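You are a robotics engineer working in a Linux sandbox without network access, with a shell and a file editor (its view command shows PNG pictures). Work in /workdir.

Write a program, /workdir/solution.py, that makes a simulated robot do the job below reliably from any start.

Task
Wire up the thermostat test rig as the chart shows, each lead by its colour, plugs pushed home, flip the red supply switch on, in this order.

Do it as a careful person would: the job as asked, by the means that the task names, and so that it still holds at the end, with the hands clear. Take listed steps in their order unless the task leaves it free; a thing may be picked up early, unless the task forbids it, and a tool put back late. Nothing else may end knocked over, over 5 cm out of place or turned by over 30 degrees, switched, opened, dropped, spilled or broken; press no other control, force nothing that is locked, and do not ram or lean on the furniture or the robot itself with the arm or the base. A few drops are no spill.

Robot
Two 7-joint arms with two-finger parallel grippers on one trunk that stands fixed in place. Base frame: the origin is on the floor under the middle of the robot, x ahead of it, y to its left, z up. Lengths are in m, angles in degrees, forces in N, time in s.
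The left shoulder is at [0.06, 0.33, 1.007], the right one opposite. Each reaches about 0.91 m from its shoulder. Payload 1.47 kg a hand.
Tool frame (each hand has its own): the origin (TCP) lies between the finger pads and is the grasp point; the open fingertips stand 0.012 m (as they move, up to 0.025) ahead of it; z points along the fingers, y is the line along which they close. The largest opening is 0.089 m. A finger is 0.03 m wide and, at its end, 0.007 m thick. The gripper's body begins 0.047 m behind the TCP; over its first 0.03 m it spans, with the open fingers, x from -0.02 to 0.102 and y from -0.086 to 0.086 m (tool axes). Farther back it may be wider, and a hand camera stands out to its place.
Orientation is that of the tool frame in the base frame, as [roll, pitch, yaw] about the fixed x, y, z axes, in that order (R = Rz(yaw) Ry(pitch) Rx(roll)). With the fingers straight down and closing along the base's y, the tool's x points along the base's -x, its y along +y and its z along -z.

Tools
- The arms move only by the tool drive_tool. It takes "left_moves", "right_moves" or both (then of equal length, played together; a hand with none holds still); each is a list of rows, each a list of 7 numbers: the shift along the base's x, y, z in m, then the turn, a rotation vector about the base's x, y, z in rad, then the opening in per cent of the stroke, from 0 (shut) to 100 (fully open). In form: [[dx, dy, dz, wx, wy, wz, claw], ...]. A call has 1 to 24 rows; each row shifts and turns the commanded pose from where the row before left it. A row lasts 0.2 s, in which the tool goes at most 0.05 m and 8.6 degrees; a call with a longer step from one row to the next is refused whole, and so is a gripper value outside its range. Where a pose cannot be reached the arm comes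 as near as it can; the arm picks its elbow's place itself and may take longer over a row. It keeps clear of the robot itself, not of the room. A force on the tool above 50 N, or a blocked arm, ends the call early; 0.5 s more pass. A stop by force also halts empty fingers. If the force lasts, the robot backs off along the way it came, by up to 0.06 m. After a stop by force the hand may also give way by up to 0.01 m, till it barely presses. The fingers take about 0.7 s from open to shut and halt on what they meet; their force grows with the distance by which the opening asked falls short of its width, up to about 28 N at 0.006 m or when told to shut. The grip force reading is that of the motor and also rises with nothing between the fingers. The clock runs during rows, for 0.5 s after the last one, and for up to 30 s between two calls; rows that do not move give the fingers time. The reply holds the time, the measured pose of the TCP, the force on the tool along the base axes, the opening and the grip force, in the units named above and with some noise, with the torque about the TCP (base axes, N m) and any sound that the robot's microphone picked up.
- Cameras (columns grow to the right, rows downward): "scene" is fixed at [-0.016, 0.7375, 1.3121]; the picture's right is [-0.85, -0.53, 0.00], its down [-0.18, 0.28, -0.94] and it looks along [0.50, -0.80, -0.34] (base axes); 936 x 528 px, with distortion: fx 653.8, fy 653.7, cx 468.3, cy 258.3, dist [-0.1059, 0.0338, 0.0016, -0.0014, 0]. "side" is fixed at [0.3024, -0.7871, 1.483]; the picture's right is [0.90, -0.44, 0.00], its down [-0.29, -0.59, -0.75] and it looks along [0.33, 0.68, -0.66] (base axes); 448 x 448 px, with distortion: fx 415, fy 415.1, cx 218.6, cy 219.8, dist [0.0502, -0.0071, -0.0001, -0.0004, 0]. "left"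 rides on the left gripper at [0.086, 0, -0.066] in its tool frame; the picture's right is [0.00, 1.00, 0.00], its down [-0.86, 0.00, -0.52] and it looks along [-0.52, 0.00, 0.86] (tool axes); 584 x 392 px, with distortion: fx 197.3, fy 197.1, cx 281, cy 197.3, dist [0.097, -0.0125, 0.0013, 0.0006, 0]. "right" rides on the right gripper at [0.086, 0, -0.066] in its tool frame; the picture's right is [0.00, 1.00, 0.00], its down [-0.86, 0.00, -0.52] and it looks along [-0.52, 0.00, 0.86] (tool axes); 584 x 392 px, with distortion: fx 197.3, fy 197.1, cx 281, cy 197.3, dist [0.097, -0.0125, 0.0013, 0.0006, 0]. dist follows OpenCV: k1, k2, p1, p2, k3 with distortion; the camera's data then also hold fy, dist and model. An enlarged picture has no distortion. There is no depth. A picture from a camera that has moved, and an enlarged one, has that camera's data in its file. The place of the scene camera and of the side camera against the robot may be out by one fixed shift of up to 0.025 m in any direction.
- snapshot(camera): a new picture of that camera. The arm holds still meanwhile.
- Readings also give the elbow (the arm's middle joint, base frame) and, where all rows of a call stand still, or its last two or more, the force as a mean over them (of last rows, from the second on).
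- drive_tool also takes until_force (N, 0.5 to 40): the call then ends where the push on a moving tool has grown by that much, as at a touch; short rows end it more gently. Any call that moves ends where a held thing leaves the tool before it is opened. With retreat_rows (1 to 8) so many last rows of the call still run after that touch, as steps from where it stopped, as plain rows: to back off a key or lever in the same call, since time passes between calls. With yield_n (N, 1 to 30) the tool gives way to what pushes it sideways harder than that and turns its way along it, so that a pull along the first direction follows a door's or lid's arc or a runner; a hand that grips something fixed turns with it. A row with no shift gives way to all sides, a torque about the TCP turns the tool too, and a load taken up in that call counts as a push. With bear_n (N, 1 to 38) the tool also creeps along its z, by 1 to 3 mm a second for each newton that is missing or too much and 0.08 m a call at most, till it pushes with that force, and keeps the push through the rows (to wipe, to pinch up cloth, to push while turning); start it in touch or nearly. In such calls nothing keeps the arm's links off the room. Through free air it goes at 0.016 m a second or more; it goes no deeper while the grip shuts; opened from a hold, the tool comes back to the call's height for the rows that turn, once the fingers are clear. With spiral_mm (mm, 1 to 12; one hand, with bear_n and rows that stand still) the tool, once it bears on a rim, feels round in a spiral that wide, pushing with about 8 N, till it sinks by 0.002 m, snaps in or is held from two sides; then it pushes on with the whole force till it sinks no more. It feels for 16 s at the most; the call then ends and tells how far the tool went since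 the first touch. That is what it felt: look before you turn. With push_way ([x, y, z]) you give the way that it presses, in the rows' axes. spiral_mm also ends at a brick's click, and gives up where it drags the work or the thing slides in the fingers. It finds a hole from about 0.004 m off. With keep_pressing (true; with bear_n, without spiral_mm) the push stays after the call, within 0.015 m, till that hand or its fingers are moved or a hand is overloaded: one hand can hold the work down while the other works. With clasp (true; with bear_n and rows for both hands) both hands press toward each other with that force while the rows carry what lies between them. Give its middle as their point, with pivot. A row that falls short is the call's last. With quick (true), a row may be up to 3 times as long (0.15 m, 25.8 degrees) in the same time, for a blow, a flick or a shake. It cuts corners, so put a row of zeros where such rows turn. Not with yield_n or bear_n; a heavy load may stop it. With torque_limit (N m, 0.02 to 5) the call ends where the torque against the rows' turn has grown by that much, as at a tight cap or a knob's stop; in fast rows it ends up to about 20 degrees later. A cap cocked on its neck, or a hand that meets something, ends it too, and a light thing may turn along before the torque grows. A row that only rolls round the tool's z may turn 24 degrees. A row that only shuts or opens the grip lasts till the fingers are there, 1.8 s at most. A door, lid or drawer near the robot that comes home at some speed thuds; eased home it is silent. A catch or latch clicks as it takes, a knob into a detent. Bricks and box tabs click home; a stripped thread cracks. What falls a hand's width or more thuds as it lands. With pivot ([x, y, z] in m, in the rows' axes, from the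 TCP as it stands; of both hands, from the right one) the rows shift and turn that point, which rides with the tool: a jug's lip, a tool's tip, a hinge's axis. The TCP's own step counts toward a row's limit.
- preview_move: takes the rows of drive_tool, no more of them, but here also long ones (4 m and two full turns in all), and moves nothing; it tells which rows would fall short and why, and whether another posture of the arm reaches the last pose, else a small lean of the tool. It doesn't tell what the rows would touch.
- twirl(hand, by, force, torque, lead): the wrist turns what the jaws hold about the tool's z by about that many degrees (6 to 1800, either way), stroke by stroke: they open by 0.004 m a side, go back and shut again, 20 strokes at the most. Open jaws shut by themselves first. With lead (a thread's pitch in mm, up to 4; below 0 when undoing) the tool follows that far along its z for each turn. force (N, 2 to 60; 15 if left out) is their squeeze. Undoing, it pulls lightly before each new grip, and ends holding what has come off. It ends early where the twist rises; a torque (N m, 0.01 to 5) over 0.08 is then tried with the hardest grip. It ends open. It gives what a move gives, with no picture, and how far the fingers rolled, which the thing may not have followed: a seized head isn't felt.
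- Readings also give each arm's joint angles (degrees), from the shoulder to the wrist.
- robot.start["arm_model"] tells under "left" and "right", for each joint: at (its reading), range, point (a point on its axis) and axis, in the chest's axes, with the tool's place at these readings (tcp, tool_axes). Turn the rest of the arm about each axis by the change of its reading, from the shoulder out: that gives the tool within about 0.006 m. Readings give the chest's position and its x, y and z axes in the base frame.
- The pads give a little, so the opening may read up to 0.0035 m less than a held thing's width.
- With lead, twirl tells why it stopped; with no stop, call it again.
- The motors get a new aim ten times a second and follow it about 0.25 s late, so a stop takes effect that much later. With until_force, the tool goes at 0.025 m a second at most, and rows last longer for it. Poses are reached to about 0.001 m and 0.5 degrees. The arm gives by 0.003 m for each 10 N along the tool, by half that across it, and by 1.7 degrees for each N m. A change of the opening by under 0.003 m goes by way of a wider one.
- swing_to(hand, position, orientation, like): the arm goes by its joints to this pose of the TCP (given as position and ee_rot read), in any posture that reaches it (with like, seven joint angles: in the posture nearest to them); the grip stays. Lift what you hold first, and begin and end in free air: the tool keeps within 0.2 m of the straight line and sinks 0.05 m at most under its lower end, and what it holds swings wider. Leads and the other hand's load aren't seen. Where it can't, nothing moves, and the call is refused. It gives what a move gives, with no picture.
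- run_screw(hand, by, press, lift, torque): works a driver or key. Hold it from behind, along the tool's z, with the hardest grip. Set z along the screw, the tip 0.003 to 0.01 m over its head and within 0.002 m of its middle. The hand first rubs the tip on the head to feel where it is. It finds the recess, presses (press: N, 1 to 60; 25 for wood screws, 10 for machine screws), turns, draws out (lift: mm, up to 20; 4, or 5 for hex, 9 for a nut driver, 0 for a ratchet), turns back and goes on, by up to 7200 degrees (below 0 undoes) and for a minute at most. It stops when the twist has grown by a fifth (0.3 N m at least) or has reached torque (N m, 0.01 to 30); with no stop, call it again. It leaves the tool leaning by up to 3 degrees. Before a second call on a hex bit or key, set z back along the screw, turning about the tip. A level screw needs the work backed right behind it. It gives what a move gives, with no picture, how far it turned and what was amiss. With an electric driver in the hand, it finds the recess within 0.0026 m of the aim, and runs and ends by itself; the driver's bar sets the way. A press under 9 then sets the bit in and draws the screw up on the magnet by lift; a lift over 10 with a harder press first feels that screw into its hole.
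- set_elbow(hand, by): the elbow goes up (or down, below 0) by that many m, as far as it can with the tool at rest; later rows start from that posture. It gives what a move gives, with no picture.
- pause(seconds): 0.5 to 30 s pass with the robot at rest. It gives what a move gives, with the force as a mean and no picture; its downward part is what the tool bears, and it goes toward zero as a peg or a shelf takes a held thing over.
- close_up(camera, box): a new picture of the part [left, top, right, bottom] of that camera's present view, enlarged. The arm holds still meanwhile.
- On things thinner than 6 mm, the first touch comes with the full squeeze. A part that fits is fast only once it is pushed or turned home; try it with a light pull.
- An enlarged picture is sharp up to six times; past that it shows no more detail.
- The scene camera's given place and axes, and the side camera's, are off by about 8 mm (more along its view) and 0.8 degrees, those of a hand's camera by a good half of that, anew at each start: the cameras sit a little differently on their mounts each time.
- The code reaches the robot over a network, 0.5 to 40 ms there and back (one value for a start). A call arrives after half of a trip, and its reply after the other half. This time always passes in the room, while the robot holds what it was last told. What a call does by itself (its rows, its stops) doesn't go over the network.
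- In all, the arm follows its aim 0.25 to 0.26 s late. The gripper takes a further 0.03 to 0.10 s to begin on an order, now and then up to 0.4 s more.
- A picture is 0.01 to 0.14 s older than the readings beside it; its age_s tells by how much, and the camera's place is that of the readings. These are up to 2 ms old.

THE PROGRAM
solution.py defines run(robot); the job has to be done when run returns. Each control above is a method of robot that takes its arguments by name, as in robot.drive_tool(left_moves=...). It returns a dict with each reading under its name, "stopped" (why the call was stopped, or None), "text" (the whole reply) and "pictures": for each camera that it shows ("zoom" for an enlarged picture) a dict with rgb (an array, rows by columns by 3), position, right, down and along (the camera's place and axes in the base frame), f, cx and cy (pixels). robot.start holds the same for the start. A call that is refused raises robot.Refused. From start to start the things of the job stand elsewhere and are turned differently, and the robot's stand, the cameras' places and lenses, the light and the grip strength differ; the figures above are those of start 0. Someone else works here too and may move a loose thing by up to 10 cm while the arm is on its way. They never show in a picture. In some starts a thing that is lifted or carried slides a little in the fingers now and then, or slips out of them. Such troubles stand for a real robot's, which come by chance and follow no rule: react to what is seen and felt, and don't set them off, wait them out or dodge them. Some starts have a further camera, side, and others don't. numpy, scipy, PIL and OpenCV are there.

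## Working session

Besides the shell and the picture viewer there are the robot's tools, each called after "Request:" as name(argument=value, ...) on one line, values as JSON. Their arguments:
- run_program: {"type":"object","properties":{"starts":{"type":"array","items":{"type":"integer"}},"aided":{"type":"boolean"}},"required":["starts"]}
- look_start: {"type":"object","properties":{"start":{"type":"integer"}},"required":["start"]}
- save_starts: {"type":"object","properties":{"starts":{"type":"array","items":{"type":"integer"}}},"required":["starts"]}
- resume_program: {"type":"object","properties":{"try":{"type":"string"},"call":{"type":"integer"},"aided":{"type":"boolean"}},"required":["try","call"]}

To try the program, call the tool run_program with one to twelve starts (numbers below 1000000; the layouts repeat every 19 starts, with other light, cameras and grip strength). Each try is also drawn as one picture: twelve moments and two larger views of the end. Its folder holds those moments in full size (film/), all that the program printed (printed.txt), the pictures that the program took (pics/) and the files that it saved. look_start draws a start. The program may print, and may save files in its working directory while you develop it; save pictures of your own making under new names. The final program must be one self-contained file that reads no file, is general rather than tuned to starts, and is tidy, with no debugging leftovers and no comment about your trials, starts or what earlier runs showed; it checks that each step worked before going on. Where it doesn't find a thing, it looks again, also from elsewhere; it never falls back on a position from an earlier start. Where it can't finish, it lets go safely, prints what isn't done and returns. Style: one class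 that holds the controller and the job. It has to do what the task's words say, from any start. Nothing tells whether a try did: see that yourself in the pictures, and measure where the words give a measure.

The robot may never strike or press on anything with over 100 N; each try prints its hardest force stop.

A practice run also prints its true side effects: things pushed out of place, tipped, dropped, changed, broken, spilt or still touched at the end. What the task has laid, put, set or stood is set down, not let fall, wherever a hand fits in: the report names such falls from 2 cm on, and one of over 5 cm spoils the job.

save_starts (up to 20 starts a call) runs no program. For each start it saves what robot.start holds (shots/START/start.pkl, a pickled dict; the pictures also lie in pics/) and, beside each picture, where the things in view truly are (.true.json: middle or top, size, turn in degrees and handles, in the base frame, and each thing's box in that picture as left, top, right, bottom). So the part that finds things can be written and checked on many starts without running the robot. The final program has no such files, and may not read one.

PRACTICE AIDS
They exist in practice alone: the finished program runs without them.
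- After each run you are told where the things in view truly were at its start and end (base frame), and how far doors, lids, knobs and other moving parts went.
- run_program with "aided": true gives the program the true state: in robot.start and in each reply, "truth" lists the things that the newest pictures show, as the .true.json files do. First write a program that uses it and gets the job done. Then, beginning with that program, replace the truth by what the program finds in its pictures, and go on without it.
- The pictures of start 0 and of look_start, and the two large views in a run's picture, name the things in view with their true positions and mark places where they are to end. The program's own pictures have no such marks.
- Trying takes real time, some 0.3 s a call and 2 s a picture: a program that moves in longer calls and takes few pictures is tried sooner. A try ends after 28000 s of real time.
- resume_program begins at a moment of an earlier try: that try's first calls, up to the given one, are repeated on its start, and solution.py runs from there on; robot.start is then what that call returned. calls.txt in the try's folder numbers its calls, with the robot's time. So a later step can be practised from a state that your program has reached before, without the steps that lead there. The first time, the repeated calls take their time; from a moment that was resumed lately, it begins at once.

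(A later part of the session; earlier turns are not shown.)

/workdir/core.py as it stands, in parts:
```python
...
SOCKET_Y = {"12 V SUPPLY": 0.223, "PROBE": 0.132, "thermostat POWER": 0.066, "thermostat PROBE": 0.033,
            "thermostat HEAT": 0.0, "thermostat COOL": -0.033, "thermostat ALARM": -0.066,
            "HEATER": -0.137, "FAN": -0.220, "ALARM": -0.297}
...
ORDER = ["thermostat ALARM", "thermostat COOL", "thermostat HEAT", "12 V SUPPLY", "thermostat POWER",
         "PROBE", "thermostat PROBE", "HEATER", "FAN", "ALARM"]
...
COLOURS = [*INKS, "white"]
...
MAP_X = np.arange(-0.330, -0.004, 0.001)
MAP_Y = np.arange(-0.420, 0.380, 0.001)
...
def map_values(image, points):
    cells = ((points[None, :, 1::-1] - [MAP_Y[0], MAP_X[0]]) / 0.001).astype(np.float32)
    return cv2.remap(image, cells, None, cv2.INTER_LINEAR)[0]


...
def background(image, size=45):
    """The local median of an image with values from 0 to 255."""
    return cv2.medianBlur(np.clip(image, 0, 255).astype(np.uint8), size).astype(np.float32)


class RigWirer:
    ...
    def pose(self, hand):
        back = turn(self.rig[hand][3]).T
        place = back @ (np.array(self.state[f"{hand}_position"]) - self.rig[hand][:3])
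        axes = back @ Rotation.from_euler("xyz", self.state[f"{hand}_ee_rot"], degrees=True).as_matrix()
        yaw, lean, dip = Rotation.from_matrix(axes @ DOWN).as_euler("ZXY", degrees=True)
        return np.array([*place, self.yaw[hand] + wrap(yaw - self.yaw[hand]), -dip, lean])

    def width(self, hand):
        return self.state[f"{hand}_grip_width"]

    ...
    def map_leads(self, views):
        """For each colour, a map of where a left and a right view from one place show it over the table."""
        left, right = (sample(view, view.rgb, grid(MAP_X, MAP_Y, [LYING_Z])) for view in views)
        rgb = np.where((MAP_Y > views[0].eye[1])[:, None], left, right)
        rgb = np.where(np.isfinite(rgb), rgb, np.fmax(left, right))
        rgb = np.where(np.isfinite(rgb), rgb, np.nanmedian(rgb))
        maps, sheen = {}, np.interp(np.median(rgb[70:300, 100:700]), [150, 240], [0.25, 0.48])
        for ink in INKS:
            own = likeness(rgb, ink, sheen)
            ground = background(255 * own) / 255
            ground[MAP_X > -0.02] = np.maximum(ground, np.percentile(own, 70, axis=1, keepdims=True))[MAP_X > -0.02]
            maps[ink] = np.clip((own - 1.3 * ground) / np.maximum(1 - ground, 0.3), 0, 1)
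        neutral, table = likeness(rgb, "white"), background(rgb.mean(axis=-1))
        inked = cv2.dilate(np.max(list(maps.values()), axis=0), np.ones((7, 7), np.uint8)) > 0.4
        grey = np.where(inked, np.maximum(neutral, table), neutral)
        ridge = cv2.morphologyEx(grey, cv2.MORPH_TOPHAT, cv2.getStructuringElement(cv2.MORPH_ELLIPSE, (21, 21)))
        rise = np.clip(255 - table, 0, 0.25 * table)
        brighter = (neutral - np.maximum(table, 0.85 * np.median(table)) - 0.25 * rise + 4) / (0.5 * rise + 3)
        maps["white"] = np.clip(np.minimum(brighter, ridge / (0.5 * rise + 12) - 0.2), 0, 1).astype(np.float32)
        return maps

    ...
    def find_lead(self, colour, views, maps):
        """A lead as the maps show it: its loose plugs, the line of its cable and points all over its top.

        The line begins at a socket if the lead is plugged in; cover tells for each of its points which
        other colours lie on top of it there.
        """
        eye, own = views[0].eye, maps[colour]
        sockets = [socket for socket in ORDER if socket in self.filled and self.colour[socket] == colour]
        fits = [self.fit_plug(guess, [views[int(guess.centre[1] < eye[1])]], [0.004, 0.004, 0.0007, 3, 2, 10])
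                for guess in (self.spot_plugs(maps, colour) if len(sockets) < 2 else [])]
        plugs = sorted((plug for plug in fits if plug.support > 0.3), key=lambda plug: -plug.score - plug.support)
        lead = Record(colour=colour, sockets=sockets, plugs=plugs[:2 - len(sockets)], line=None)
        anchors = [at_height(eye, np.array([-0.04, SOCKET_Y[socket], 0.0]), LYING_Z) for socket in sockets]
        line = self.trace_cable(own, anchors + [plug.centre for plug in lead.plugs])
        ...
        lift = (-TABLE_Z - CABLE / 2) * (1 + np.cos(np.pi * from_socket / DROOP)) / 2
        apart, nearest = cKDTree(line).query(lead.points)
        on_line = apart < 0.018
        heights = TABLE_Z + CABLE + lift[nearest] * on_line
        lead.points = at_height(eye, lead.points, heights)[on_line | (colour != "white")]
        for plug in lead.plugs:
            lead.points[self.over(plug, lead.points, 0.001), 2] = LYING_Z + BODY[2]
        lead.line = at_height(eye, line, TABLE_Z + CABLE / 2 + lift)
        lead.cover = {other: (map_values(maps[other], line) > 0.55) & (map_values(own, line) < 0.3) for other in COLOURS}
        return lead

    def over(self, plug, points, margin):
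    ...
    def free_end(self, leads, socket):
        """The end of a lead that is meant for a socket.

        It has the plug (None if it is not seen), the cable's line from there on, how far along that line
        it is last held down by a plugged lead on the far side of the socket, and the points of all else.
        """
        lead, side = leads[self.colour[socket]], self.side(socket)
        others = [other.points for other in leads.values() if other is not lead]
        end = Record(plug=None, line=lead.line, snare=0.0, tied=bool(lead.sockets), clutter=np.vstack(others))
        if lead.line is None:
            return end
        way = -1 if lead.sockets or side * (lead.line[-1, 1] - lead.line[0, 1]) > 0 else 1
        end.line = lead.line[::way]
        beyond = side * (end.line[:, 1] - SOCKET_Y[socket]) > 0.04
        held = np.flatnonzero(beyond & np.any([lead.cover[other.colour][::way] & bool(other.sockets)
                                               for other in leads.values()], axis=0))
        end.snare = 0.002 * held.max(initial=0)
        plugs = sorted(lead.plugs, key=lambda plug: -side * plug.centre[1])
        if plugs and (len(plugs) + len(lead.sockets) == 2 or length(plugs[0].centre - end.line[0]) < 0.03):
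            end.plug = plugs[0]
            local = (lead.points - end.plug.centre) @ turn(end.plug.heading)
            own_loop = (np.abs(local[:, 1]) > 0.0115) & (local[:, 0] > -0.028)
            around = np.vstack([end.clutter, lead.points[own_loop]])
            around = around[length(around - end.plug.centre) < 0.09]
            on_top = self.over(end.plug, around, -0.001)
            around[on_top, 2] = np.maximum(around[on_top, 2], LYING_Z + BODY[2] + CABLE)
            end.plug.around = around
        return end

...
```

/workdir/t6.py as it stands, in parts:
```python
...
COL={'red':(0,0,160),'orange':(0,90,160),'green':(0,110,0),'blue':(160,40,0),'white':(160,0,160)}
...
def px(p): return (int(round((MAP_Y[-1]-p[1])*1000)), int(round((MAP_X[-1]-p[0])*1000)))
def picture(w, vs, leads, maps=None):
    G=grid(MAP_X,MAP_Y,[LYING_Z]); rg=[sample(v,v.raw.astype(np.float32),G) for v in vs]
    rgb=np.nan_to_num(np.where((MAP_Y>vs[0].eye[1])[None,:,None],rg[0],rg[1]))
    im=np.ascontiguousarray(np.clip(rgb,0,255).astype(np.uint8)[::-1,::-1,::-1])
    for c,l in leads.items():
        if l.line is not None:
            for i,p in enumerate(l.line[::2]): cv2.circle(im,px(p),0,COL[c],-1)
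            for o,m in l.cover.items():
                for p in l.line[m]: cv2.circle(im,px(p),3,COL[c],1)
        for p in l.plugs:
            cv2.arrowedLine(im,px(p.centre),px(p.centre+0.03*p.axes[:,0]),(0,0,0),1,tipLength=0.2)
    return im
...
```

View /workdir/view/a.png

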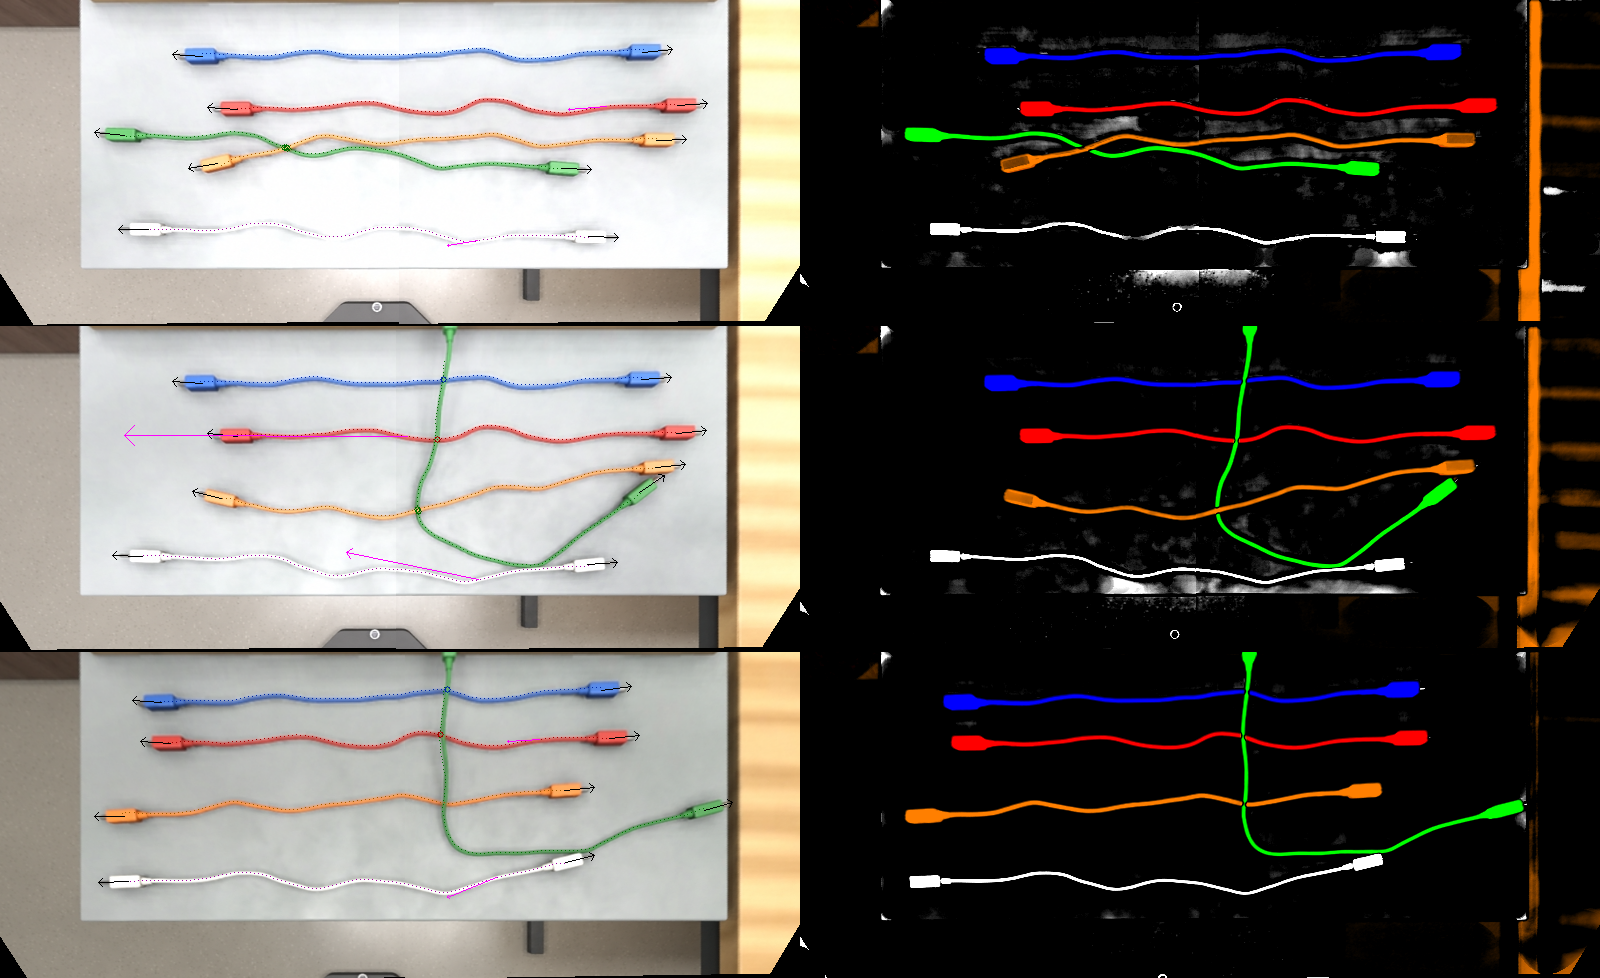

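```bash
cd /workdir; python3 - <<'E'
s=open('core.py').read()
def rep(a,b,n=1):
    global s
    assert s.count(a)>=1,a
    s=s.replace(a,b)
rep('''            ground = background(255 * own) / 255
            ground[MAP_X > -0.02] = np.maximum(ground, np.percentile(own, 70, axis=1, keepdims=True))[MAP_X > -0.02]
''','''            board = cv2.morphologyEx(own, cv2.MORPH_OPEN, np.ones((1, 101), np.uint8)) * (MAP_X > -0.022)[:, None]
            bench = cv2.morphologyEx(own, cv2.MORPH_OPEN, np.ones((71, 1), np.uint8)) * (MAP_Y < -0.34)
            ground = np.max([background(255 * own) / 255, board, bench], axis=0)
''')
rep('''        The line begins at a socket if the lead is plugged in; cover tells for each of its points which
        other colours lie on top of it there.
''','''        The line begins at a socket if the lead is plugged in. track is that line as it lies on the map,
        and shown tells how well the lead's own colour is seen along it.
''')
rep('''        lead.cover = {other: (map_values(maps[other], line) > 0.55) & (map_values(own, line) < 0.3) for other in COLOURS}
        return lead
''','''        lead.track, lead.shown = line, map_values(own, line)
        return lead

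    def passes_under(self, lead, other):
        """For each point of a lead's line, whether the other lead crosses on top of it there."""
        apart, nearest = cKDTree(other.track).query(lead.track)
        return (apart < 0.0035) & (lead.shown < np.minimum(0.85, other.shown[nearest]))
''')
rep('''        others = [other.points for other in leads.values() if other is not lead]
        end = Record(plug=None, line=lead.line, snare=0.0, tied=bool(lead.sockets), clutter=np.vstack(others))''',
'''        others = [other for other in leads.values() if other is not lead]
        end = Record(plug=None, line=lead.line, snare=0.0, tied=bool(lead.sockets),
                     clutter=np.vstack([other.points for other in others]))''')
rep('''        held = np.flatnonzero(beyond & np.any([lead.cover[other.colour][::way] & bool(other.sockets)
                                               for other in leads.values()], axis=0))
        end.snare = 0.002 * held.max(initial=0)
''','''        for other in others:
            if other.sockets and other.line is not None:
                held = np.flatnonzero(beyond & self.passes_under(lead, other)[::way])
                end.snare = max(end.snare, 0.002 * held.max(initial=0))
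''')
open('core.py','w').write(s)
t=open('t6.py').read()
t=t.replace('''            for o,m in l.cover.items():
                for p in l.line[m]: cv2.circle(im,px(p),3,COL[c],1)''','''            for o in leads.values():
                if o is not l and o.line is not None:
                    for p in l.track[w.passes_under(l,o)]: cv2.circle(im,px(p),4,COL[c],1)''')
open('t6.py','w').write(t)
E
python3 t6.py | grep -v "^red\|^blue\|^green\|^orange\|^white"
cat > devtail.py <<'E'


import pickle as _pk, sys as _sys, traceback as _tb, time as _tm
def _mm(v): return np.round(np.asarray(v) * 1e3, 1)
class Dev(RigWirer):
    n = 0
    calls = 0
    def look(self, hand, at=None, span=None):
        v = super().look(hand, at, span); Dev.n += 1
        tag = f"v{Dev.n:03d}_{_sys._getframe(1).f_code.co_name.strip('<>').replace('listcomp', 'survey')}"
        d = dict(vars(v)); d['rgb'] = np.clip(np.round(v.rgb * self.tint[hand]), 0, 255).astype(np.uint8)
        d.update(tint=self.tint[hand], pose=self.pose(hand), filled=set(self.filled), at=at)
        _pk.dump(d, open(tag + '.pkl', 'wb')); v.tag = tag
        return v
    def search_plug(self, guess, views, *a, **k):
        p = super().search_plug(guess, views, *a, **k)
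        who = _sys._getframe(1).f_code.co_name
        print(f"     {views[-1].tag} {p.colour} at {_mm(p.centre)} shift {_mm(guess.axes.T @ (p.centre - guess.centre))} turn "
              f"{Rotation.from_matrix(guess.axes.T @ p.axes).as_rotvec(degrees=True).round(1)} rise {p.rise:.1f} sup {p.support:.2f} {p.end_support:.2f}")
        for v in views:
            _pk.dump(dict(guess={x: getattr(guess, x) for x in ('colour', 'centre', 'axes')}, fit={x: getattr(p, x) for x in ('colour', 'centre', 'axes')},
                          views=[v.tag for v in views]), open(v.tag + '.fit', 'wb'))
        return p
    def call(self, control, **a):
        r = super().call(control, **a)
        if control not in ('snapshot', 'close_up'):
            extra = [l for l in r['text'].split('\n') if l and not l.startswith(('time', 'left_', 'right_', 'chest', 'left joints', 'right joints'))]
            text = ' | '.join(extra).replace('; the commanded pose is now the measured one', '').replace('the force on the tool changed by as much as was asked', 'FORCE')
            if extra and not (control == 'swing_to' and len(text) < 0): print('      >>', r.get('time'), _sys._getframe(2).f_code.co_name, text[:260])
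        return r
    def calibrate(self, hand):
        super().calibrate(hand); print('   ', hand, 'mount', _mm(self.mount[hand][:3]), np.degrees(self.mount[hand][3:]).round(2), 'rig', self.rig[hand].round(4), 'tint', self.tint[hand].round(2), 'pics', Dev.n)
    def survey(self, hand, attempt):
        leads = super().survey(hand, attempt)
        print(f"  survey v{Dev.n - 1:03d} t={self.state['time']} try {attempt}: " + '; '.join(f"{c[0]} L{0 if l.line is None else 2 * len(l.line)} " + ' '.join(f"({p.centre[0]*1e3:.0f},{p.centre[1]*1e3:.0f},{p.heading:.0f})" for p in l.plugs) for c, l in leads.items()))
        return leads
    def free_end(self, leads, socket):
        e = super().free_end(leads, socket); print('    end for', socket, 'snare', round(e.snare, 3), 'plug', e.plug and (_mm(e.plug.centre[:2]), round(e.plug.score, 2), round(e.plug.support, 2))); return e
    def grips(self, plug):
        g = super().grips(plug); print('    grips', len(g), 'least hindrance', min([round(x.hindrance, 2) for x in g], default=None)); return g
    def plan(self, plug, grips, centre, onward):
        p = super().plan(plug, grips, centre, onward)
        print('    plan to', _mm(centre), p and (p[0], {k: round(float(v), 3) for k, v in vars(p[1]).items() if k != 'pose'}, 'yaw', round(p[1].pose[3]))); return p
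    def draws(self, end):
        d = super().draws(end); print('    draws', len(d), [(_mm(a), round(h), _mm(g)) for a, h, g in d[:2]]); return d
    def close_on(self, hand, grasp):
        r = super().close_on(hand, grasp); print('    closed', r, 'width', self.width(hand), 'off', _mm((self.pose(hand) - grasp)[:3]), (self.pose(hand) - grasp)[3:].round(1), 'F', self.state[hand + '_ft_force'], 'grip', self.state[hand + '_grip_force']); return r
    def find_rings(self, view, sockets, within):
        r = super().find_rings(view, sockets, within)
        if len(sockets) == 1: print('    mouth', [_mm(v - [0, SOCKET_Y[k], 0]) for k, v in r.items()])
        return r
    def push(self, hand, distance, force):
        a = self.pose(hand); r = super().push(hand, distance, force)
        print('    push', r, 'went', _mm((self.pose(hand) - a)[:3]), 'F', self.state[hand + '_ft_force'], 'w', self.width(hand), 'j', np.round(self.state[hand + '_joint angles'])); return r
    def lower(self, hand):
        print('    lower from', _mm(self.pose(hand)[:3]), 'w', self.width(hand), 'F', self.state[hand + '_ft_force']); super().lower(hand)


def run(robot):
    np.set_printoptions(suppress=True, linewidth=200, legacy='1.25')
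    d = Dev(robot)
    try:
        d.run()
    except Exception:
        print(_tb.format_exc())
    print('.' * 1200)
    print('RESULT home', len(d.home), 'switch', d.switched_on, 'tries', list(d.tries[s] for s in ORDER), 'pics', Dev.n)
E
cat core.py devtail.py > solution.py; python3 -c "import solution"
```

```text
[0.99212366 0.9990442  1.0073011 ]
time 1.9032106399536133 [np.False_, np.False_, np.False_, np.False_, np.False_, np.False_, np.False_, np.False_, np.False_, np.False_]
thermostat POWER 0.0 35 [(array([-0.11081113, -0.2268935 ]), np.float64(96.65184804159333), array([-0.11388889, -0.18896552]))] 0.5238518714904785 0.2
thermostat PROBE 0.0 35 [(array([-0.24536156, -0.09848502]), np.float64(96.04944277228007), array([-0.25      , -0.06793103]))] 0.549466609954834 0.3333333333333333
[0.98984784 1.0017359  1.0065091 ]
time 1.5323936939239502 [np.False_, np.False_, np.False_, np.False_, np.False_, np.False_, np.True_, np.False_, np.False_, np.False_]
thermostat POWER 0.242 13 [(array([-0.11497943, -0.02799331]), np.float64(80.09875129932884), array([-0.11388889,  0.25482759]))] 0.2358381748199463 0.0
thermostat PROBE 0.0 35 [(array([-0.25823419, -0.09893197]), np.float64(99.98798355414446), array([-0.23055556,  0.03293103]))] 0.5265257358551025 0.13333333333333333
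[0.99634093 1.0106286  0.9911415 ]
time 1.379504680633545 [np.False_, np.False_, np.False_, np.False_, np.False_, np.False_, np.True_, np.False_, np.False_, np.False_]
thermostat POWER 0.17 21 [(array([-0.0898597 , -0.02204052]), np.float64(110.46647744209932), array([-0.09444444,  0.19431034]))] 0.3259611129760742 0.0
thermostat PROBE 0.0 35 [(array([-0.23011719, -0.11651663]), np.float64(105.55802666588039), array([-0.25      , -0.06793103]))] 0.5482926368713379 0.0
['red', 'white', 'orange', 'blue', 'green'] [np.False_, np.True_]
['red', 'white', 'orange', 'blue', 'green'] [np.False_, np.True_]
```

Request:
run_program(starts=[0,2,5,10,13,9])

```text
start 0: the program ran to its end; ended at 570 s after 447 calls; force stops 0; side effects: none; picture: runs/009_start0/film.png
truly, at the start (base frame, m): red lead middle [0.625, -0.165, 0.743]; red plug middle [0.634, 0.055, 0.746], turned 93.0 degrees; red plug middle [0.616, -0.386, 0.746], turned 111.0 degrees; white lead middle [0.491, -0.255, 0.743]; white plug middle [0.489, -0.033, 0.746], turned 104.0 degrees; white plug middle [0.491, -0.477, 0.746], turned 96.0 degrees; orange lead middle [0.585, -0.162, 0.743]; orange plug middle [0.596, 0.058, 0.746], turned 123.0 degrees; orange plug middle [0.573, -0.382, 0.746], turned 107.0 degrees; blue lead middle [0.676, -0.241, 0.743]; blue plug middle [0.67, -0.021, 0.746], turned 117.0 degrees; blue plug middle [0.682, -0.461, 0.746], turned 116.0 degrees; green lead middle [0.643, -0.237, 0.743]; green plug middle [0.641, -0.017, 0.746], turned 110.0 degrees; green plug middle [0.644, -0.457, 0.746], turned 99.0 degrees; red supply switch middle [0.759, 0.028, 0.825], turned to -12.0 degrees (shut -12.0, open 12.0)
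truly, at the end (base frame, m): red lead middle [0.616, -0.025, 0.762]; red plug middle [0.715, 0.028, 0.785], turned -170.0 degrees; red plug middle [0.715, -0.129, 0.786], turned 139.0 degrees; white lead middle [0.601, -0.109, 0.763]; white plug middle [0.717, -0.063, 0.786], turned -10.0 degrees; white plug middle [0.717, -0.162, 0.785], turned 8.0 degrees; orange lead middle [0.603, -0.261, 0.763]; orange plug middle [0.715, -0.195, 0.785], turned -173.0 degrees; orange plug middle [0.715, -0.332, 0.786], turned 85.0 degrees; blue lead middle [0.608, -0.322, 0.761]; blue plug middle [0.715, -0.228, 0.786], turned -120.0 degrees; blue plug middle [0.715, -0.415, 0.785], turned -5.0 degrees; green lead middle [0.613, -0.372, 0.765]; green plug middle [0.715, -0.261, 0.786], turned 149.0 degrees; green plug middle [0.715, -0.492, 0.786], turned -12.0 degrees; red supply switch middle [0.761, 0.028, 0.825], turned to 12.0 degrees (shut -12.0, open 12.0)
truly, parts that move: red supply switch turns from -12 (shut) to 12 (open) degrees: -12 at the start, -12 to 12 on the way, 12 at the end
n ALARM
     v086_seating red at [-14.9 222.9  -0. ] shift [ 0.1 -0.1 -0. ] turn [0.4 0.1 0.1] rise -0.1 sup 1.00 1.00
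     v087_seating white at [-15. 132.   0.] shift [ 0. -0.  0.] turn [0.  0.  0.2] rise -0.0 sup 0.97 0.89
     v088_seating red at [-13.9  66.2   0. ] shift [1.1 0.2 0. ] turn [3.1 0.1 0.3] rise -0.0 sup 1.00 1.00
     v089_seating white at [-15.4  33.    0. ] shift [-0.4  0.   0. ] turn [0.2 0.1 0. ] rise -0.1 sup 0.99 0.94
     v090_seating orange at [-15.3   0.   -0. ] shift [-0.3  0.  -0. ] turn [-3.4  0.  -0.4] rise -0.0 sup 0.99 1.00
     v091_seating blue at [-14.2 -32.6  -0. ] shift [ 0.8  0.4 -0. ] turn [ 1.3  0.1 -0.1] rise -0.1 sup 1.00 1.00
     v092_seating green at [-14.3 -66.2  -0. ] shift [ 0.7 -0.2 -0. ] turn [-1.5  0.1 -0.1] rise -0.1 sup 1.00 1.00
     v093_seating orange at [ -14.1 -137.    -0. ] shift [ 0.9  0.  -0. ] turn [ 0.2  0.1 -0.1] rise -0.1 sup 0.99 0.94
     v094_seating blue at [ -15.1 -219.6   -0. ] shift [-0.1  0.4 -0. ] turn [-1.6  0.1 -0. ] rise -0.1 sup 1.00 1.00
     v095_seating green at [ -14.7 -296.8   -0. ] shift [ 0.3  0.2 -0. ] turn [-0.5  0.   0.5] rise -0.0 sup 0.93 0.83
      >> 565.1 switch_on heard: click
[ 567.8 s] the supply is switched on
................................................................................................................................................................................................................................................................................................................................................................................................................................................................................................................................................................................................................................................................................................................................................................................................................................................................................................................................................................................................................................................................................................................................................................................................................................................
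RESULT home 10 switch True tries [1, 1, 1, 1, 3, 1, 1, 1, 2, 1] pics 96

start 2: the program ran to its end; ended at 881 s after 659 calls; force stops 0; side effects: none; picture: runs/009_start2/film.png
truly, at the start (base frame, m): red lead middle [0.554, -0.218, 0.743]; red plug middle [0.553, -0.001, 0.747], turned 102.0 degrees; red plug middle [0.539, -0.437, 0.746], turned 100.0 degrees; white lead middle [0.449, -0.221, 0.743]; white plug middle [0.42, -0.005, 0.747], turned 113.0 degrees; white plug middle [0.446, -0.443, 0.746], turned 166.0 degrees; orange lead middle [0.562, -0.126, 0.744]; orange plug middle [0.563, 0.093, 0.746], turned 123.0 degrees; orange plug middle [0.571, -0.346, 0.746], turned 98.0 degrees; blue lead middle [0.627, -0.193, 0.743]; blue plug middle [0.624, 0.027, 0.746], turned 116.0 degrees; blue plug middle [0.629, -0.413, 0.746], turned 115.0 degrees; green lead middle [0.459, -0.108, 0.744]; green plug middle [0.445, 0.11, 0.746], turned 178.0 degrees; green plug middle [0.472, -0.327, 0.746], turned 4.0 degrees; red supply switch middle [0.709, 0.078, 0.825], turned to -12.0 degrees (shut -12.0, open 12.0)
truly, at the end (base frame, m): red lead middle [0.554, -0.003, 0.763]; red plug middle [0.665, 0.078, 0.786], turned -66.0 degrees; red plug middle [0.665, -0.079, 0.785], turned -3.0 degrees; white lead middle [0.469, -0.052, 0.734]; white plug middle [0.667, -0.013, 0.786], turned -129.0 degrees; white plug middle [0.369, -0.08, 0.577], turned -1.0 degrees; orange lead middle [0.553, -0.208, 0.763]; orange plug middle [0.665, -0.145, 0.786], turned -143.0 degrees; orange plug middle [0.665, -0.282, 0.786], turned -146.0 degrees; blue lead middle [0.558, -0.271, 0.762]; blue plug middle [0.665, -0.178, 0.786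], turned -108.0 degrees; blue plug middle [0.665, -0.365, 0.786], turned 17.0 degrees; green lead middle [0.475, -0.163, 0.74]; green plug middle [0.665, -0.211, 0.785], turned -168.0 degrees; green plug middle [0.38, -0.131, 0.6], turned 52.0 degrees; red supply switch middle [0.709, 0.078, 0.825], turned to -12.0 degrees (shut -12.0, open 12.0)
truly, parts that move: red supply switch turns from -12 (shut) to 12 (open) degrees: -12 at the start, -12 to -12 on the way, -12 at the end
4.5 try 14: r L456 ; o L446 ; g L308 (-284,36,152); b L446 ; w L0 (-21,151,8)
    end for ALARM snare 0.0 plug (array([-283.7,   35.8]), 0.79, 0.51)
    grips 14 least hindrance 0.15
    draws 12 [(array([-235. ,   17.8]), -31, array([-211.1,   -7.4])), (array([-217.9,    7. ]), -28, array([-172.2,   32.9]))]
[ 827.3 s] drawing the green lead into the open with the left hand
    closed True width 0.0027 off [-2.5 -0.8  0.4] [-0.1  0.2  0.5] F [0.5, -0.1, -0.5] grip 27.8
    lower from [-209.    -8.2   -7.5] w 0.0027 F [0.0, 0.2, -0.7]
  survey v150 t=853.9 try 15: r L456 ; o L450 ; g L312 ; b L450 ; w L0 (-25,145,3)
    end for ALARM snare 0.0 plug None
[ 853.9 s] the green plug for ALARM is not in sight
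    draws 12 [(array([-246.5,    1.2]), -28, array([-211.1,   -7.4])), (array([-157.3,  -42.2]), -45, array([-133.3,  -88.1]))]
[ 858.2 s] drawing the green lead into the open with the left hand
    closed True width 0.0026 off [0.9 0.1 0.6] [ 0.1 -0.  -0.4] F [0.4, -0.2, 0.8] grip 27.5
    lower from [-210.8   -6.4   -5.7] w 0.0026 F [-0.8, -0.2, -0.3]
[ 880.7 s] not done: no plug is home in thermostat PROBE
[ 880.7 s] not done: no plug is home in ALARM
[ 880.7 s] not done: the supply is not switched on
................................................................................................................................................................................................................................................................................................................................................................................................................................................................................................................................................................................................................................................................................................................................................................................................................................................................................................................................................................................................................................................................................................................................................................................................................................................
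RESULT home 8 switch False tries [1, 1, 1, 1, 4, 1, 16, 1, 3, 16] pics 151

start 5: the program ran to its end; ended at 983 s after 862 calls; force stops 0; side effects: none; picture: runs/009_start5/film.png
truly, at the start (base frame, m): red lead middle [0.51, -0.099, 0.744]; red plug middle [0.546, 0.117, 0.746], turned 86.0 degrees; red plug middle [0.486, -0.314, 0.747], turned 99.0 degrees; white lead middle [0.355, -0.109, 0.744]; white plug middle [0.371, 0.112, 0.746], turned -2.0 degrees; white plug middle [0.361, -0.33, 0.746], turned 159.0 degrees; orange lead middle [0.364, -0.114, 0.743]; orange plug middle [0.33, 0.1, 0.746], turned 126.0 degrees; orange plug middle [0.41, -0.328, 0.746], turned 132.0 degrees; blue lead middle [0.459, -0.205, 0.743]; blue plug middle [0.385, -0.002, 0.746], turned 119.0 degrees; blue plug middle [0.487, -0.422, 0.746], turned 115.0 degrees; green lead middle [0.489, -0.129, 0.743]; green plug middle [0.442, 0.085, 0.746], turned 125.0 degrees; green plug middle [0.54, -0.343, 0.746], turned 74.0 degrees; red supply switch middle [0.609, 0.078, 0.825], turned to -12.0 degrees (shut -12.0, open 12.0)
truly, at the end (base frame, m): red lead middle [0.426, 0.083, 0.756]; red plug middle [0.565, 0.079, 0.786], turned 2.0 degrees; red plug middle [0.456, -0.045, 0.746], turned 61.0 degrees; white lead middle [0.43, -0.152, 0.753]; white plug middle [0.567, -0.013, 0.785], turned -158.0 degrees; white plug middle [0.362, -0.36, 0.746], turned 74.0 degrees; orange lead middle [0.414, -0.222, 0.752]; orange plug middle [0.565, -0.145, 0.785], turned -166.0 degrees; orange plug middle [0.434, -0.393, 0.746], turned 34.0 degrees; blue lead middle [0.471, -0.237, 0.755]; blue plug middle [0.565, -0.178, 0.786], turned -59.0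 degrees; blue plug middle [0.492, -0.417, 0.746], turned -157.0 degrees; green lead middle [0.527, -0.187, 0.752]; green plug middle [0.565, -0.211, 0.786], turned -67.0 degrees; green plug middle [0.564, -0.33, 0.746], turned 138.0 degrees; red supply switch middle [0.609, 0.078, 0.825], turned to -12.0 degrees (shut -12.0, open 12.0)
truly, parts that move: red supply switch turns from -12 (shut) to 12 (open) degrees: -12 at the start, -12 to -12 on the way, -12 at the end
 right hand
    closed True width 0.0002 off [1.1 1.  1.1] [-0.   0.1  0.2] F [-0.4, 0.1, 0.2] grip 20.4
    lower from [-152.6 -149.5   -7.1] w 0.0002 F [0.3, -0.4, -1.2]
  survey v200 t=972.6 try 5: r L426 (-130,101,-32); o L424 (-154,-232,-59); g L92 (-28,-173,-87); b L406 (-98,-254,-66); w L430 (-221,-201,-102)
    end for FAN snare 0.0 plug (array([ -98.2, -254. ]), 1.39, 0.89)
    grips 14 least hindrance 0.0
    plan to [ -40. -220.    0.] ('right', {'pitch': 5.0, 'gap': 0.023, 'lift': 0.001, 'lean': 0.0, 'nose': 0.004, 'hold': 0.678, 'hindrance': 0.0, 'firm': 1.0, 'cost': 0.12}, 'yaw', -66)
[ 972.6 s] taking the blue plug for FAN with the right hand
     v203_take blue at [ -93.5 -258.5  -38.9] shift [6.  2.5 1.3] turn [-0.3 -2.7  5.6] rise 2.2 sup 0.33 0.35
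[ 978.6 s] the blue plug is not where it was
[ 982.5 s] not done: no plug is home in thermostat HEAT
[ 982.5 s] not done: no plug is home in thermostat POWER
[ 982.5 s] not done: no plug is home in PROBE
[ 982.5 s] not done: no plug is home in thermostat PROBE
[ 982.5 s] not done: no plug is home in HEATER
[ 982.5 s] not done: no plug is home in FAN
[ 982.5 s] not done: no plug is home in ALARM
[ 982.5 s] not done: the supply is not switched on
................................................................................................................................................................................................................................................................................................................................................................................................................................................................................................................................................................................................................................................................................................................................................................................................................................................................................................................................................................................................................................................................................................................................................................................................................................................
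RESULT home 3 switch False tries [1, 1, 8, 7, 8, 8, 8, 8, 6, 0] pics 203

start 10: the program ran to its end; ended at 507 s after 406 calls; force stops 0; side effects: none; picture: runs/009_start10/film.png
truly, at the start (base frame, m): red lead middle [0.518, -0.123, 0.743]; red plug middle [0.516, 0.097, 0.746], turned 95.0 degrees; red plug middle [0.519, -0.343, 0.746], turned 114.0 degrees; white lead middle [0.392, -0.034, 0.743]; white plug middle [0.395, 0.189, 0.746], turned 103.0 degrees; white plug middle [0.388, -0.256, 0.746], turned 95.0 degrees; orange lead middle [0.483, -0.102, 0.744]; orange plug middle [0.461, 0.116, 0.747], turned 103.0 degrees; orange plug middle [0.484, -0.322, 0.746], turned 154.0 degrees; blue lead middle [0.571, -0.088, 0.743]; blue plug middle [0.568, 0.132, 0.746], turned 116.0 degrees; blue plug middle [0.572, -0.308, 0.746], turned 114.0 degrees; green lead middle [0.474, -0.008, 0.743]; green plug middle [0.489, 0.211, 0.746], turned 94.0 degrees; green plug middle [0.456, -0.228, 0.746], turned 90.0 degrees; red supply switch middle [0.659, 0.178, 0.825], turned to -12.0 degrees (shut -12.0, open 12.0)
truly, at the end (base frame, m): red lead middle [0.531, 0.134, 0.764]; red plug middle [0.614, 0.179, 0.786], turned 37.0 degrees; red plug middle [0.615, 0.021, 0.785], turned -14.0 degrees; white lead middle [0.501, 0.041, 0.763]; white plug middle [0.617, 0.087, 0.786], turned 40.0 degrees; white plug middle [0.617, -0.012, 0.786], turned -29.0 degrees; orange lead middle [0.503, -0.116, 0.763]; orange plug middle [0.615, -0.045, 0.786], turned 18.0 degrees; orange plug middle [0.615, -0.182, 0.785], turned -5.0 degrees; blue lead middle [0.507, -0.173, 0.76]; blue plug middle [0.615, -0.078, 0.785], turned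 -162.0 degrees; blue plug middle [0.615, -0.265, 0.785], turned -11.0 degrees; green lead middle [0.513, -0.225, 0.764]; green plug middle [0.615, -0.111, 0.786], turned -169.0 degrees; green plug middle [0.615, -0.342, 0.785], turned 12.0 degrees; red supply switch middle [0.661, 0.178, 0.825], turned to 12.0 degrees (shut -12.0, open 12.0)
truly, parts that move: red supply switch turns from -12 (shut) to 12 (open) degrees: -12 at the start, -12 to 12 on the way, 12 at the end
083_seating red at [-13.3 223.9  -0. ] shift [ 1.7  0.9 -0. ] turn [-1.4  0.  -2.7] rise -0.0 sup 0.95 0.82
     v084_seating white at [-14.3 131.8   0. ] shift [ 0.7 -0.2  0. ] turn [-0.7  0.   0.1] rise -0.0 sup 0.97 0.89
     v085_seating red at [-14.3  66.   -0. ] shift [ 0.7  0.  -0. ] turn [0.8 0.  0. ] rise -0.0 sup 0.97 0.88
     v086_seating white at [-15.2  33.3   0. ] shift [-0.2  0.3  0. ] turn [-0.6  0.1  0.1] rise -0.1 sup 1.00 1.00
     v087_seating orange at [-14.7   0.1  -0. ] shift [ 0.3  0.1 -0. ] turn [-0.   0.1  0.4] rise -0.1 sup 0.95 0.78
     v088_seating blue at [-15.2 -33.2  -0. ] shift [-0.2 -0.2 -0. ] turn [1.4 0.  0.3] rise -0.0 sup 1.00 1.00
     v089_seating green at [-13.9 -66.1   0. ] shift [ 1.1 -0.1  0. ] turn [-2.8 -0.  -0.2] rise 0.0 sup 1.00 1.00
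     v090_seating orange at [ -15.6 -137.    -0. ] shift [-0.6 -0.  -0. ] turn [-0.7  0.1  0.2] rise -0.1 sup 1.00 1.00
     v091_seating blue at [ -15.9 -219.8   -0. ] shift [-0.9  0.2 -0. ] turn [-0.8  0.1  0.1] rise -0.1 sup 1.00 1.00
     v092_seating green at [ -16.3 -296.9   -0. ] shift [-1.3  0.1 -0. ] turn [ 0.4  0.1 -0. ] rise -0.1 sup 0.99 0.94
      >> 501.6 switch_on heard: click
[ 504.1 s] the supply is switched on
................................................................................................................................................................................................................................................................................................................................................................................................................................................................................................................................................................................................................................................................................................................................................................................................................................................................................................................................................................................................................................................................................................................................................................................................................................................
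RESULT home 10 switch True tries [1, 1, 1, 1, 2, 1, 1, 1, 2, 1] pics 93

start 13: the program ran to its end; ended at 494 s after 410 calls; force stops 0; side effects: none; picture: runs/009_start13/film.png
truly, at the start (base frame, m): red lead middle [0.586, -0.105, 0.743]; red plug middle [0.583, 0.115, 0.746], turned 96.0 degrees; red plug middle [0.588, -0.326, 0.746], turned 114.0 degrees; white lead middle [0.457, -0.061, 0.743]; white plug middle [0.445, 0.161, 0.746], turned 107.0 degrees; white plug middle [0.469, -0.283, 0.746], turned 99.0 degrees; orange lead middle [0.524, -0.06, 0.743]; orange plug middle [0.51, 0.16, 0.746], turned 129.0 degrees; orange plug middle [0.536, -0.28, 0.746], turned 114.0 degrees; blue lead middle [0.631, -0.097, 0.743]; blue plug middle [0.624, 0.123, 0.746], turned 117.0 degrees; blue plug middle [0.637, -0.318, 0.746], turned 116.0 degrees; green lead middle [0.502, -0.127, 0.743]; green plug middle [0.496, 0.093, 0.746], turned 111.0 degrees; green plug middle [0.506, -0.347, 0.746], turned 100.0 degrees; red supply switch middle [0.709, 0.128, 0.825], turned to -12.0 degrees (shut -12.0, open 12.0)
truly, at the end (base frame, m): red lead middle [0.587, 0.088, 0.763]; red plug middle [0.665, 0.129, 0.786], turned 154.0 degrees; red plug middle [0.665, -0.029, 0.786], turned 4.0 degrees; white lead middle [0.551, -0.009, 0.763]; white plug middle [0.667, 0.037, 0.786], turned -166.0 degrees; white plug middle [0.667, -0.062, 0.786], turned -141.0 degrees; orange lead middle [0.554, -0.162, 0.761]; orange plug middle [0.665, -0.095, 0.785], turned 169.0 degrees; orange plug middle [0.665, -0.232, 0.785], turned -16.0 degrees; blue lead middle [0.561, -0.208, 0.76]; blue plug middle [0.665, -0.128, 0.786], turned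 -107.0 degrees; blue plug middle [0.665, -0.315, 0.785], turned 2.0 degrees; green lead middle [0.563, -0.276, 0.764]; green plug middle [0.665, -0.161, 0.786], turned 158.0 degrees; green plug middle [0.665, -0.392, 0.786], turned -26.0 degrees; red supply switch middle [0.711, 0.128, 0.825], turned to 12.0 degrees (shut -12.0, open 12.0)
truly, parts that move: red supply switch turns from -12 (shut) to 12 (open) degrees: -12 at the start, -12 to 12 on the way, 12 at the end
80_seating red at [-15.7 223.4  -0. ] shift [-0.7  0.4 -0. ] turn [-1.5  0.1 -0.7] rise -0.0 sup 0.95 0.83
     v081_seating white at [-15.3 132.4   0. ] shift [-0.3  0.4  0. ] turn [-0.2  0.1 -0.1] rise -0.1 sup 1.00 1.00
     v082_seating red at [-14.7  65.8  -0. ] shift [ 0.3 -0.2 -0. ] turn [-1.   0.1 -0.1] rise -0.1 sup 1.00 1.00
     v083_seating white at [-14.7  33.1  -0. ] shift [ 0.3  0.1 -0. ] turn [-2.6  0.  -0.4] rise -0.0 sup 1.00 1.00
     v084_seating orange at [-15.2   0.   -0. ] shift [-0.2  0.  -0. ] turn [-1.5  0.1  0.1] rise -0.1 sup 1.00 1.00
     v085_seating blue at [-14.4 -32.8  -0. ] shift [ 0.6  0.2 -0. ] turn [ 2.7  0.  -0. ] rise -0.0 sup 1.00 1.00
     v086_seating green at [-14.6 -65.9  -0. ] shift [ 0.4  0.1 -0. ] turn [-1.3  0.1  0.2] rise -0.1 sup 0.99 1.00
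     v087_seating orange at [ -15.  -137.1   -0. ] shift [ 0.  -0.1 -0. ] turn [-2.3  0.1  0.1] rise -0.1 sup 0.97 0.88
     v088_seating blue at [ -15.2 -220.1   -0. ] shift [-0.2 -0.1 -0. ] turn [0.1 0.1 0.3] rise -0.1 sup 1.00 1.00
     v089_seating green at [ -14.9 -296.6   -0. ] shift [ 0.1  0.4 -0. ] turn [0.4 0.1 0.5] rise -0.1 sup 0.93 0.82
      >> 489.1 switch_on heard: click
[ 491.8 s] the supply is switched on
................................................................................................................................................................................................................................................................................................................................................................................................................................................................................................................................................................................................................................................................................................................................................................................................................................................................................................................................................................................................................................................................................................................................................................................................................................................
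RESULT home 10 switch True tries [1, 1, 1, 1, 3, 1, 1, 1, 1, 1] pics 90

start 9: the program ran to its end; ended at 1064 s after 848 calls; force stops 0; side effects: none; picture: runs/009_start9/film.png
truly, at the start (base frame, m): red lead middle [0.524, -0.051, 0.743]; red plug middle [0.515, 0.169, 0.747], turned 93.0 degrees; red plug middle [0.532, -0.271, 0.746], turned 162.0 degrees; white lead middle [0.425, 0.037, 0.743]; white plug middle [0.446, 0.258, 0.746], turned 97.0 degrees; white plug middle [0.402, -0.185, 0.746], turned 90.0 degrees; orange lead middle [0.506, 0.027, 0.743]; orange plug middle [0.529, 0.246, 0.746], turned -161.0 degrees; orange plug middle [0.473, -0.191, 0.746], turned 76.0 degrees; blue lead middle [0.565, -0.044, 0.743]; blue plug middle [0.548, 0.175, 0.746], turned 120.0 degrees; blue plug middle [0.582, -0.264, 0.746], turned 118.0 degrees; green lead middle [0.475, -0.037, 0.743]; green plug middle [0.473, 0.183, 0.746], turned 130.0 degrees; green plug middle [0.494, -0.257, 0.746], turned 84.0 degrees; red supply switch middle [0.659, 0.228, 0.825], turned to -12.0 degrees (shut -12.0, open 12.0)
truly, at the end (base frame, m): red lead middle [0.517, 0.094, 0.755]; red plug middle [0.515, 0.277, 0.746], turned 155.0 degrees; red plug middle [0.615, 0.071, 0.785], turned -18.0 degrees; white lead middle [0.491, 0.194, 0.757]; white plug middle [0.421, 0.347, 0.657], turned 141.0 degrees; white plug middle [0.617, 0.038, 0.786], turned 29.0 degrees; orange lead middle [0.513, 0.026, 0.754]; orange plug middle [0.524, 0.236, 0.746], turned -175.0 degrees; orange plug middle [0.615, -0.132, 0.785], turned 22.0 degrees; blue lead middle [0.519, -0.065, 0.753]; blue plug middle [0.541, 0.144, 0.746], turned 168.0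 degrees; blue plug middle [0.615, -0.215, 0.786], turned -24.0 degrees; green lead middle [0.488, -0.176, 0.754]; green plug middle [0.467, 0.03, 0.746], turned 157.0 degrees; green plug middle [0.615, -0.292, 0.786], turned -39.0 degrees; red supply switch middle [0.659, 0.228, 0.825], turned to -12.0 degrees (shut -12.0, open 12.0)
truly, parts that move: red supply switch turns from -12 (shut) to 12 (open) degrees: -12 at the start, -12 to -12 on the way, -12 at the end
4] [ 0.1 -0.   0.3] F [-0.5, -0.1, -0.4] grip 19.8
    lower from [-211.5 -148.5   -5.8] w 0.0 F [-0.1, -1.6, -0.4]
     v241_seating green at [ -15.2 -297.    -0. ] shift [-0.2  0.  -0. ] turn [-0.2  0.1  0.2] rise -0.1 sup 0.93 0.78
  survey v240 t=1048.7 try 15: r L452 (-121,271,75); o L454 (-113,230,68); g L470 (-171,26,82); b L462 (-97,139,66); w L230 (-140,212,-49)
    end for thermostat ALARM snare 0.0 plug (array([-170.6,   25.8]), 1.4, 0.92)
    grips 14 least hindrance 0.0
    plan to [-40. -66.   0.] ('left', {'pitch': 5.0, 'gap': 0.023, 'lift': 0.001, 'lean': 0.0, 'nose': 0.004, 'hold': 0.656, 'hindrance': 0.017, 'firm': 1.0, 'cost': 0.137}, 'yaw', 82)
[1054.1 s] taking the green plug for thermostat ALARM with the left hand
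     v243_take green at [-173.6   21.8  -41.2] shift [-4.3  2.4 -0.6] turn [-1.7 -2.   3.3] rise 1.9 sup 0.13 0.17
[1059.5 s] the green plug is not where it was
[1064.1 s] not done: no plug is home in thermostat ALARM
[1064.1 s] not done: no plug is home in thermostat COOL
[1064.1 s] not done: no plug is home in thermostat HEAT
[1064.1 s] not done: no plug is home in 12 V SUPPLY
[1064.1 s] not done: no plug is home in PROBE
[1064.1 s] not done: the supply is not switched on
................................................................................................................................................................................................................................................................................................................................................................................................................................................................................................................................................................................................................................................................................................................................................................................................................................................................................................................................................................................................................................................................................................................................................................................................................................................
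RESULT home 5 switch False tries [16, 8, 8, 8, 1, 8, 1, 1, 3, 1] pics 243
```

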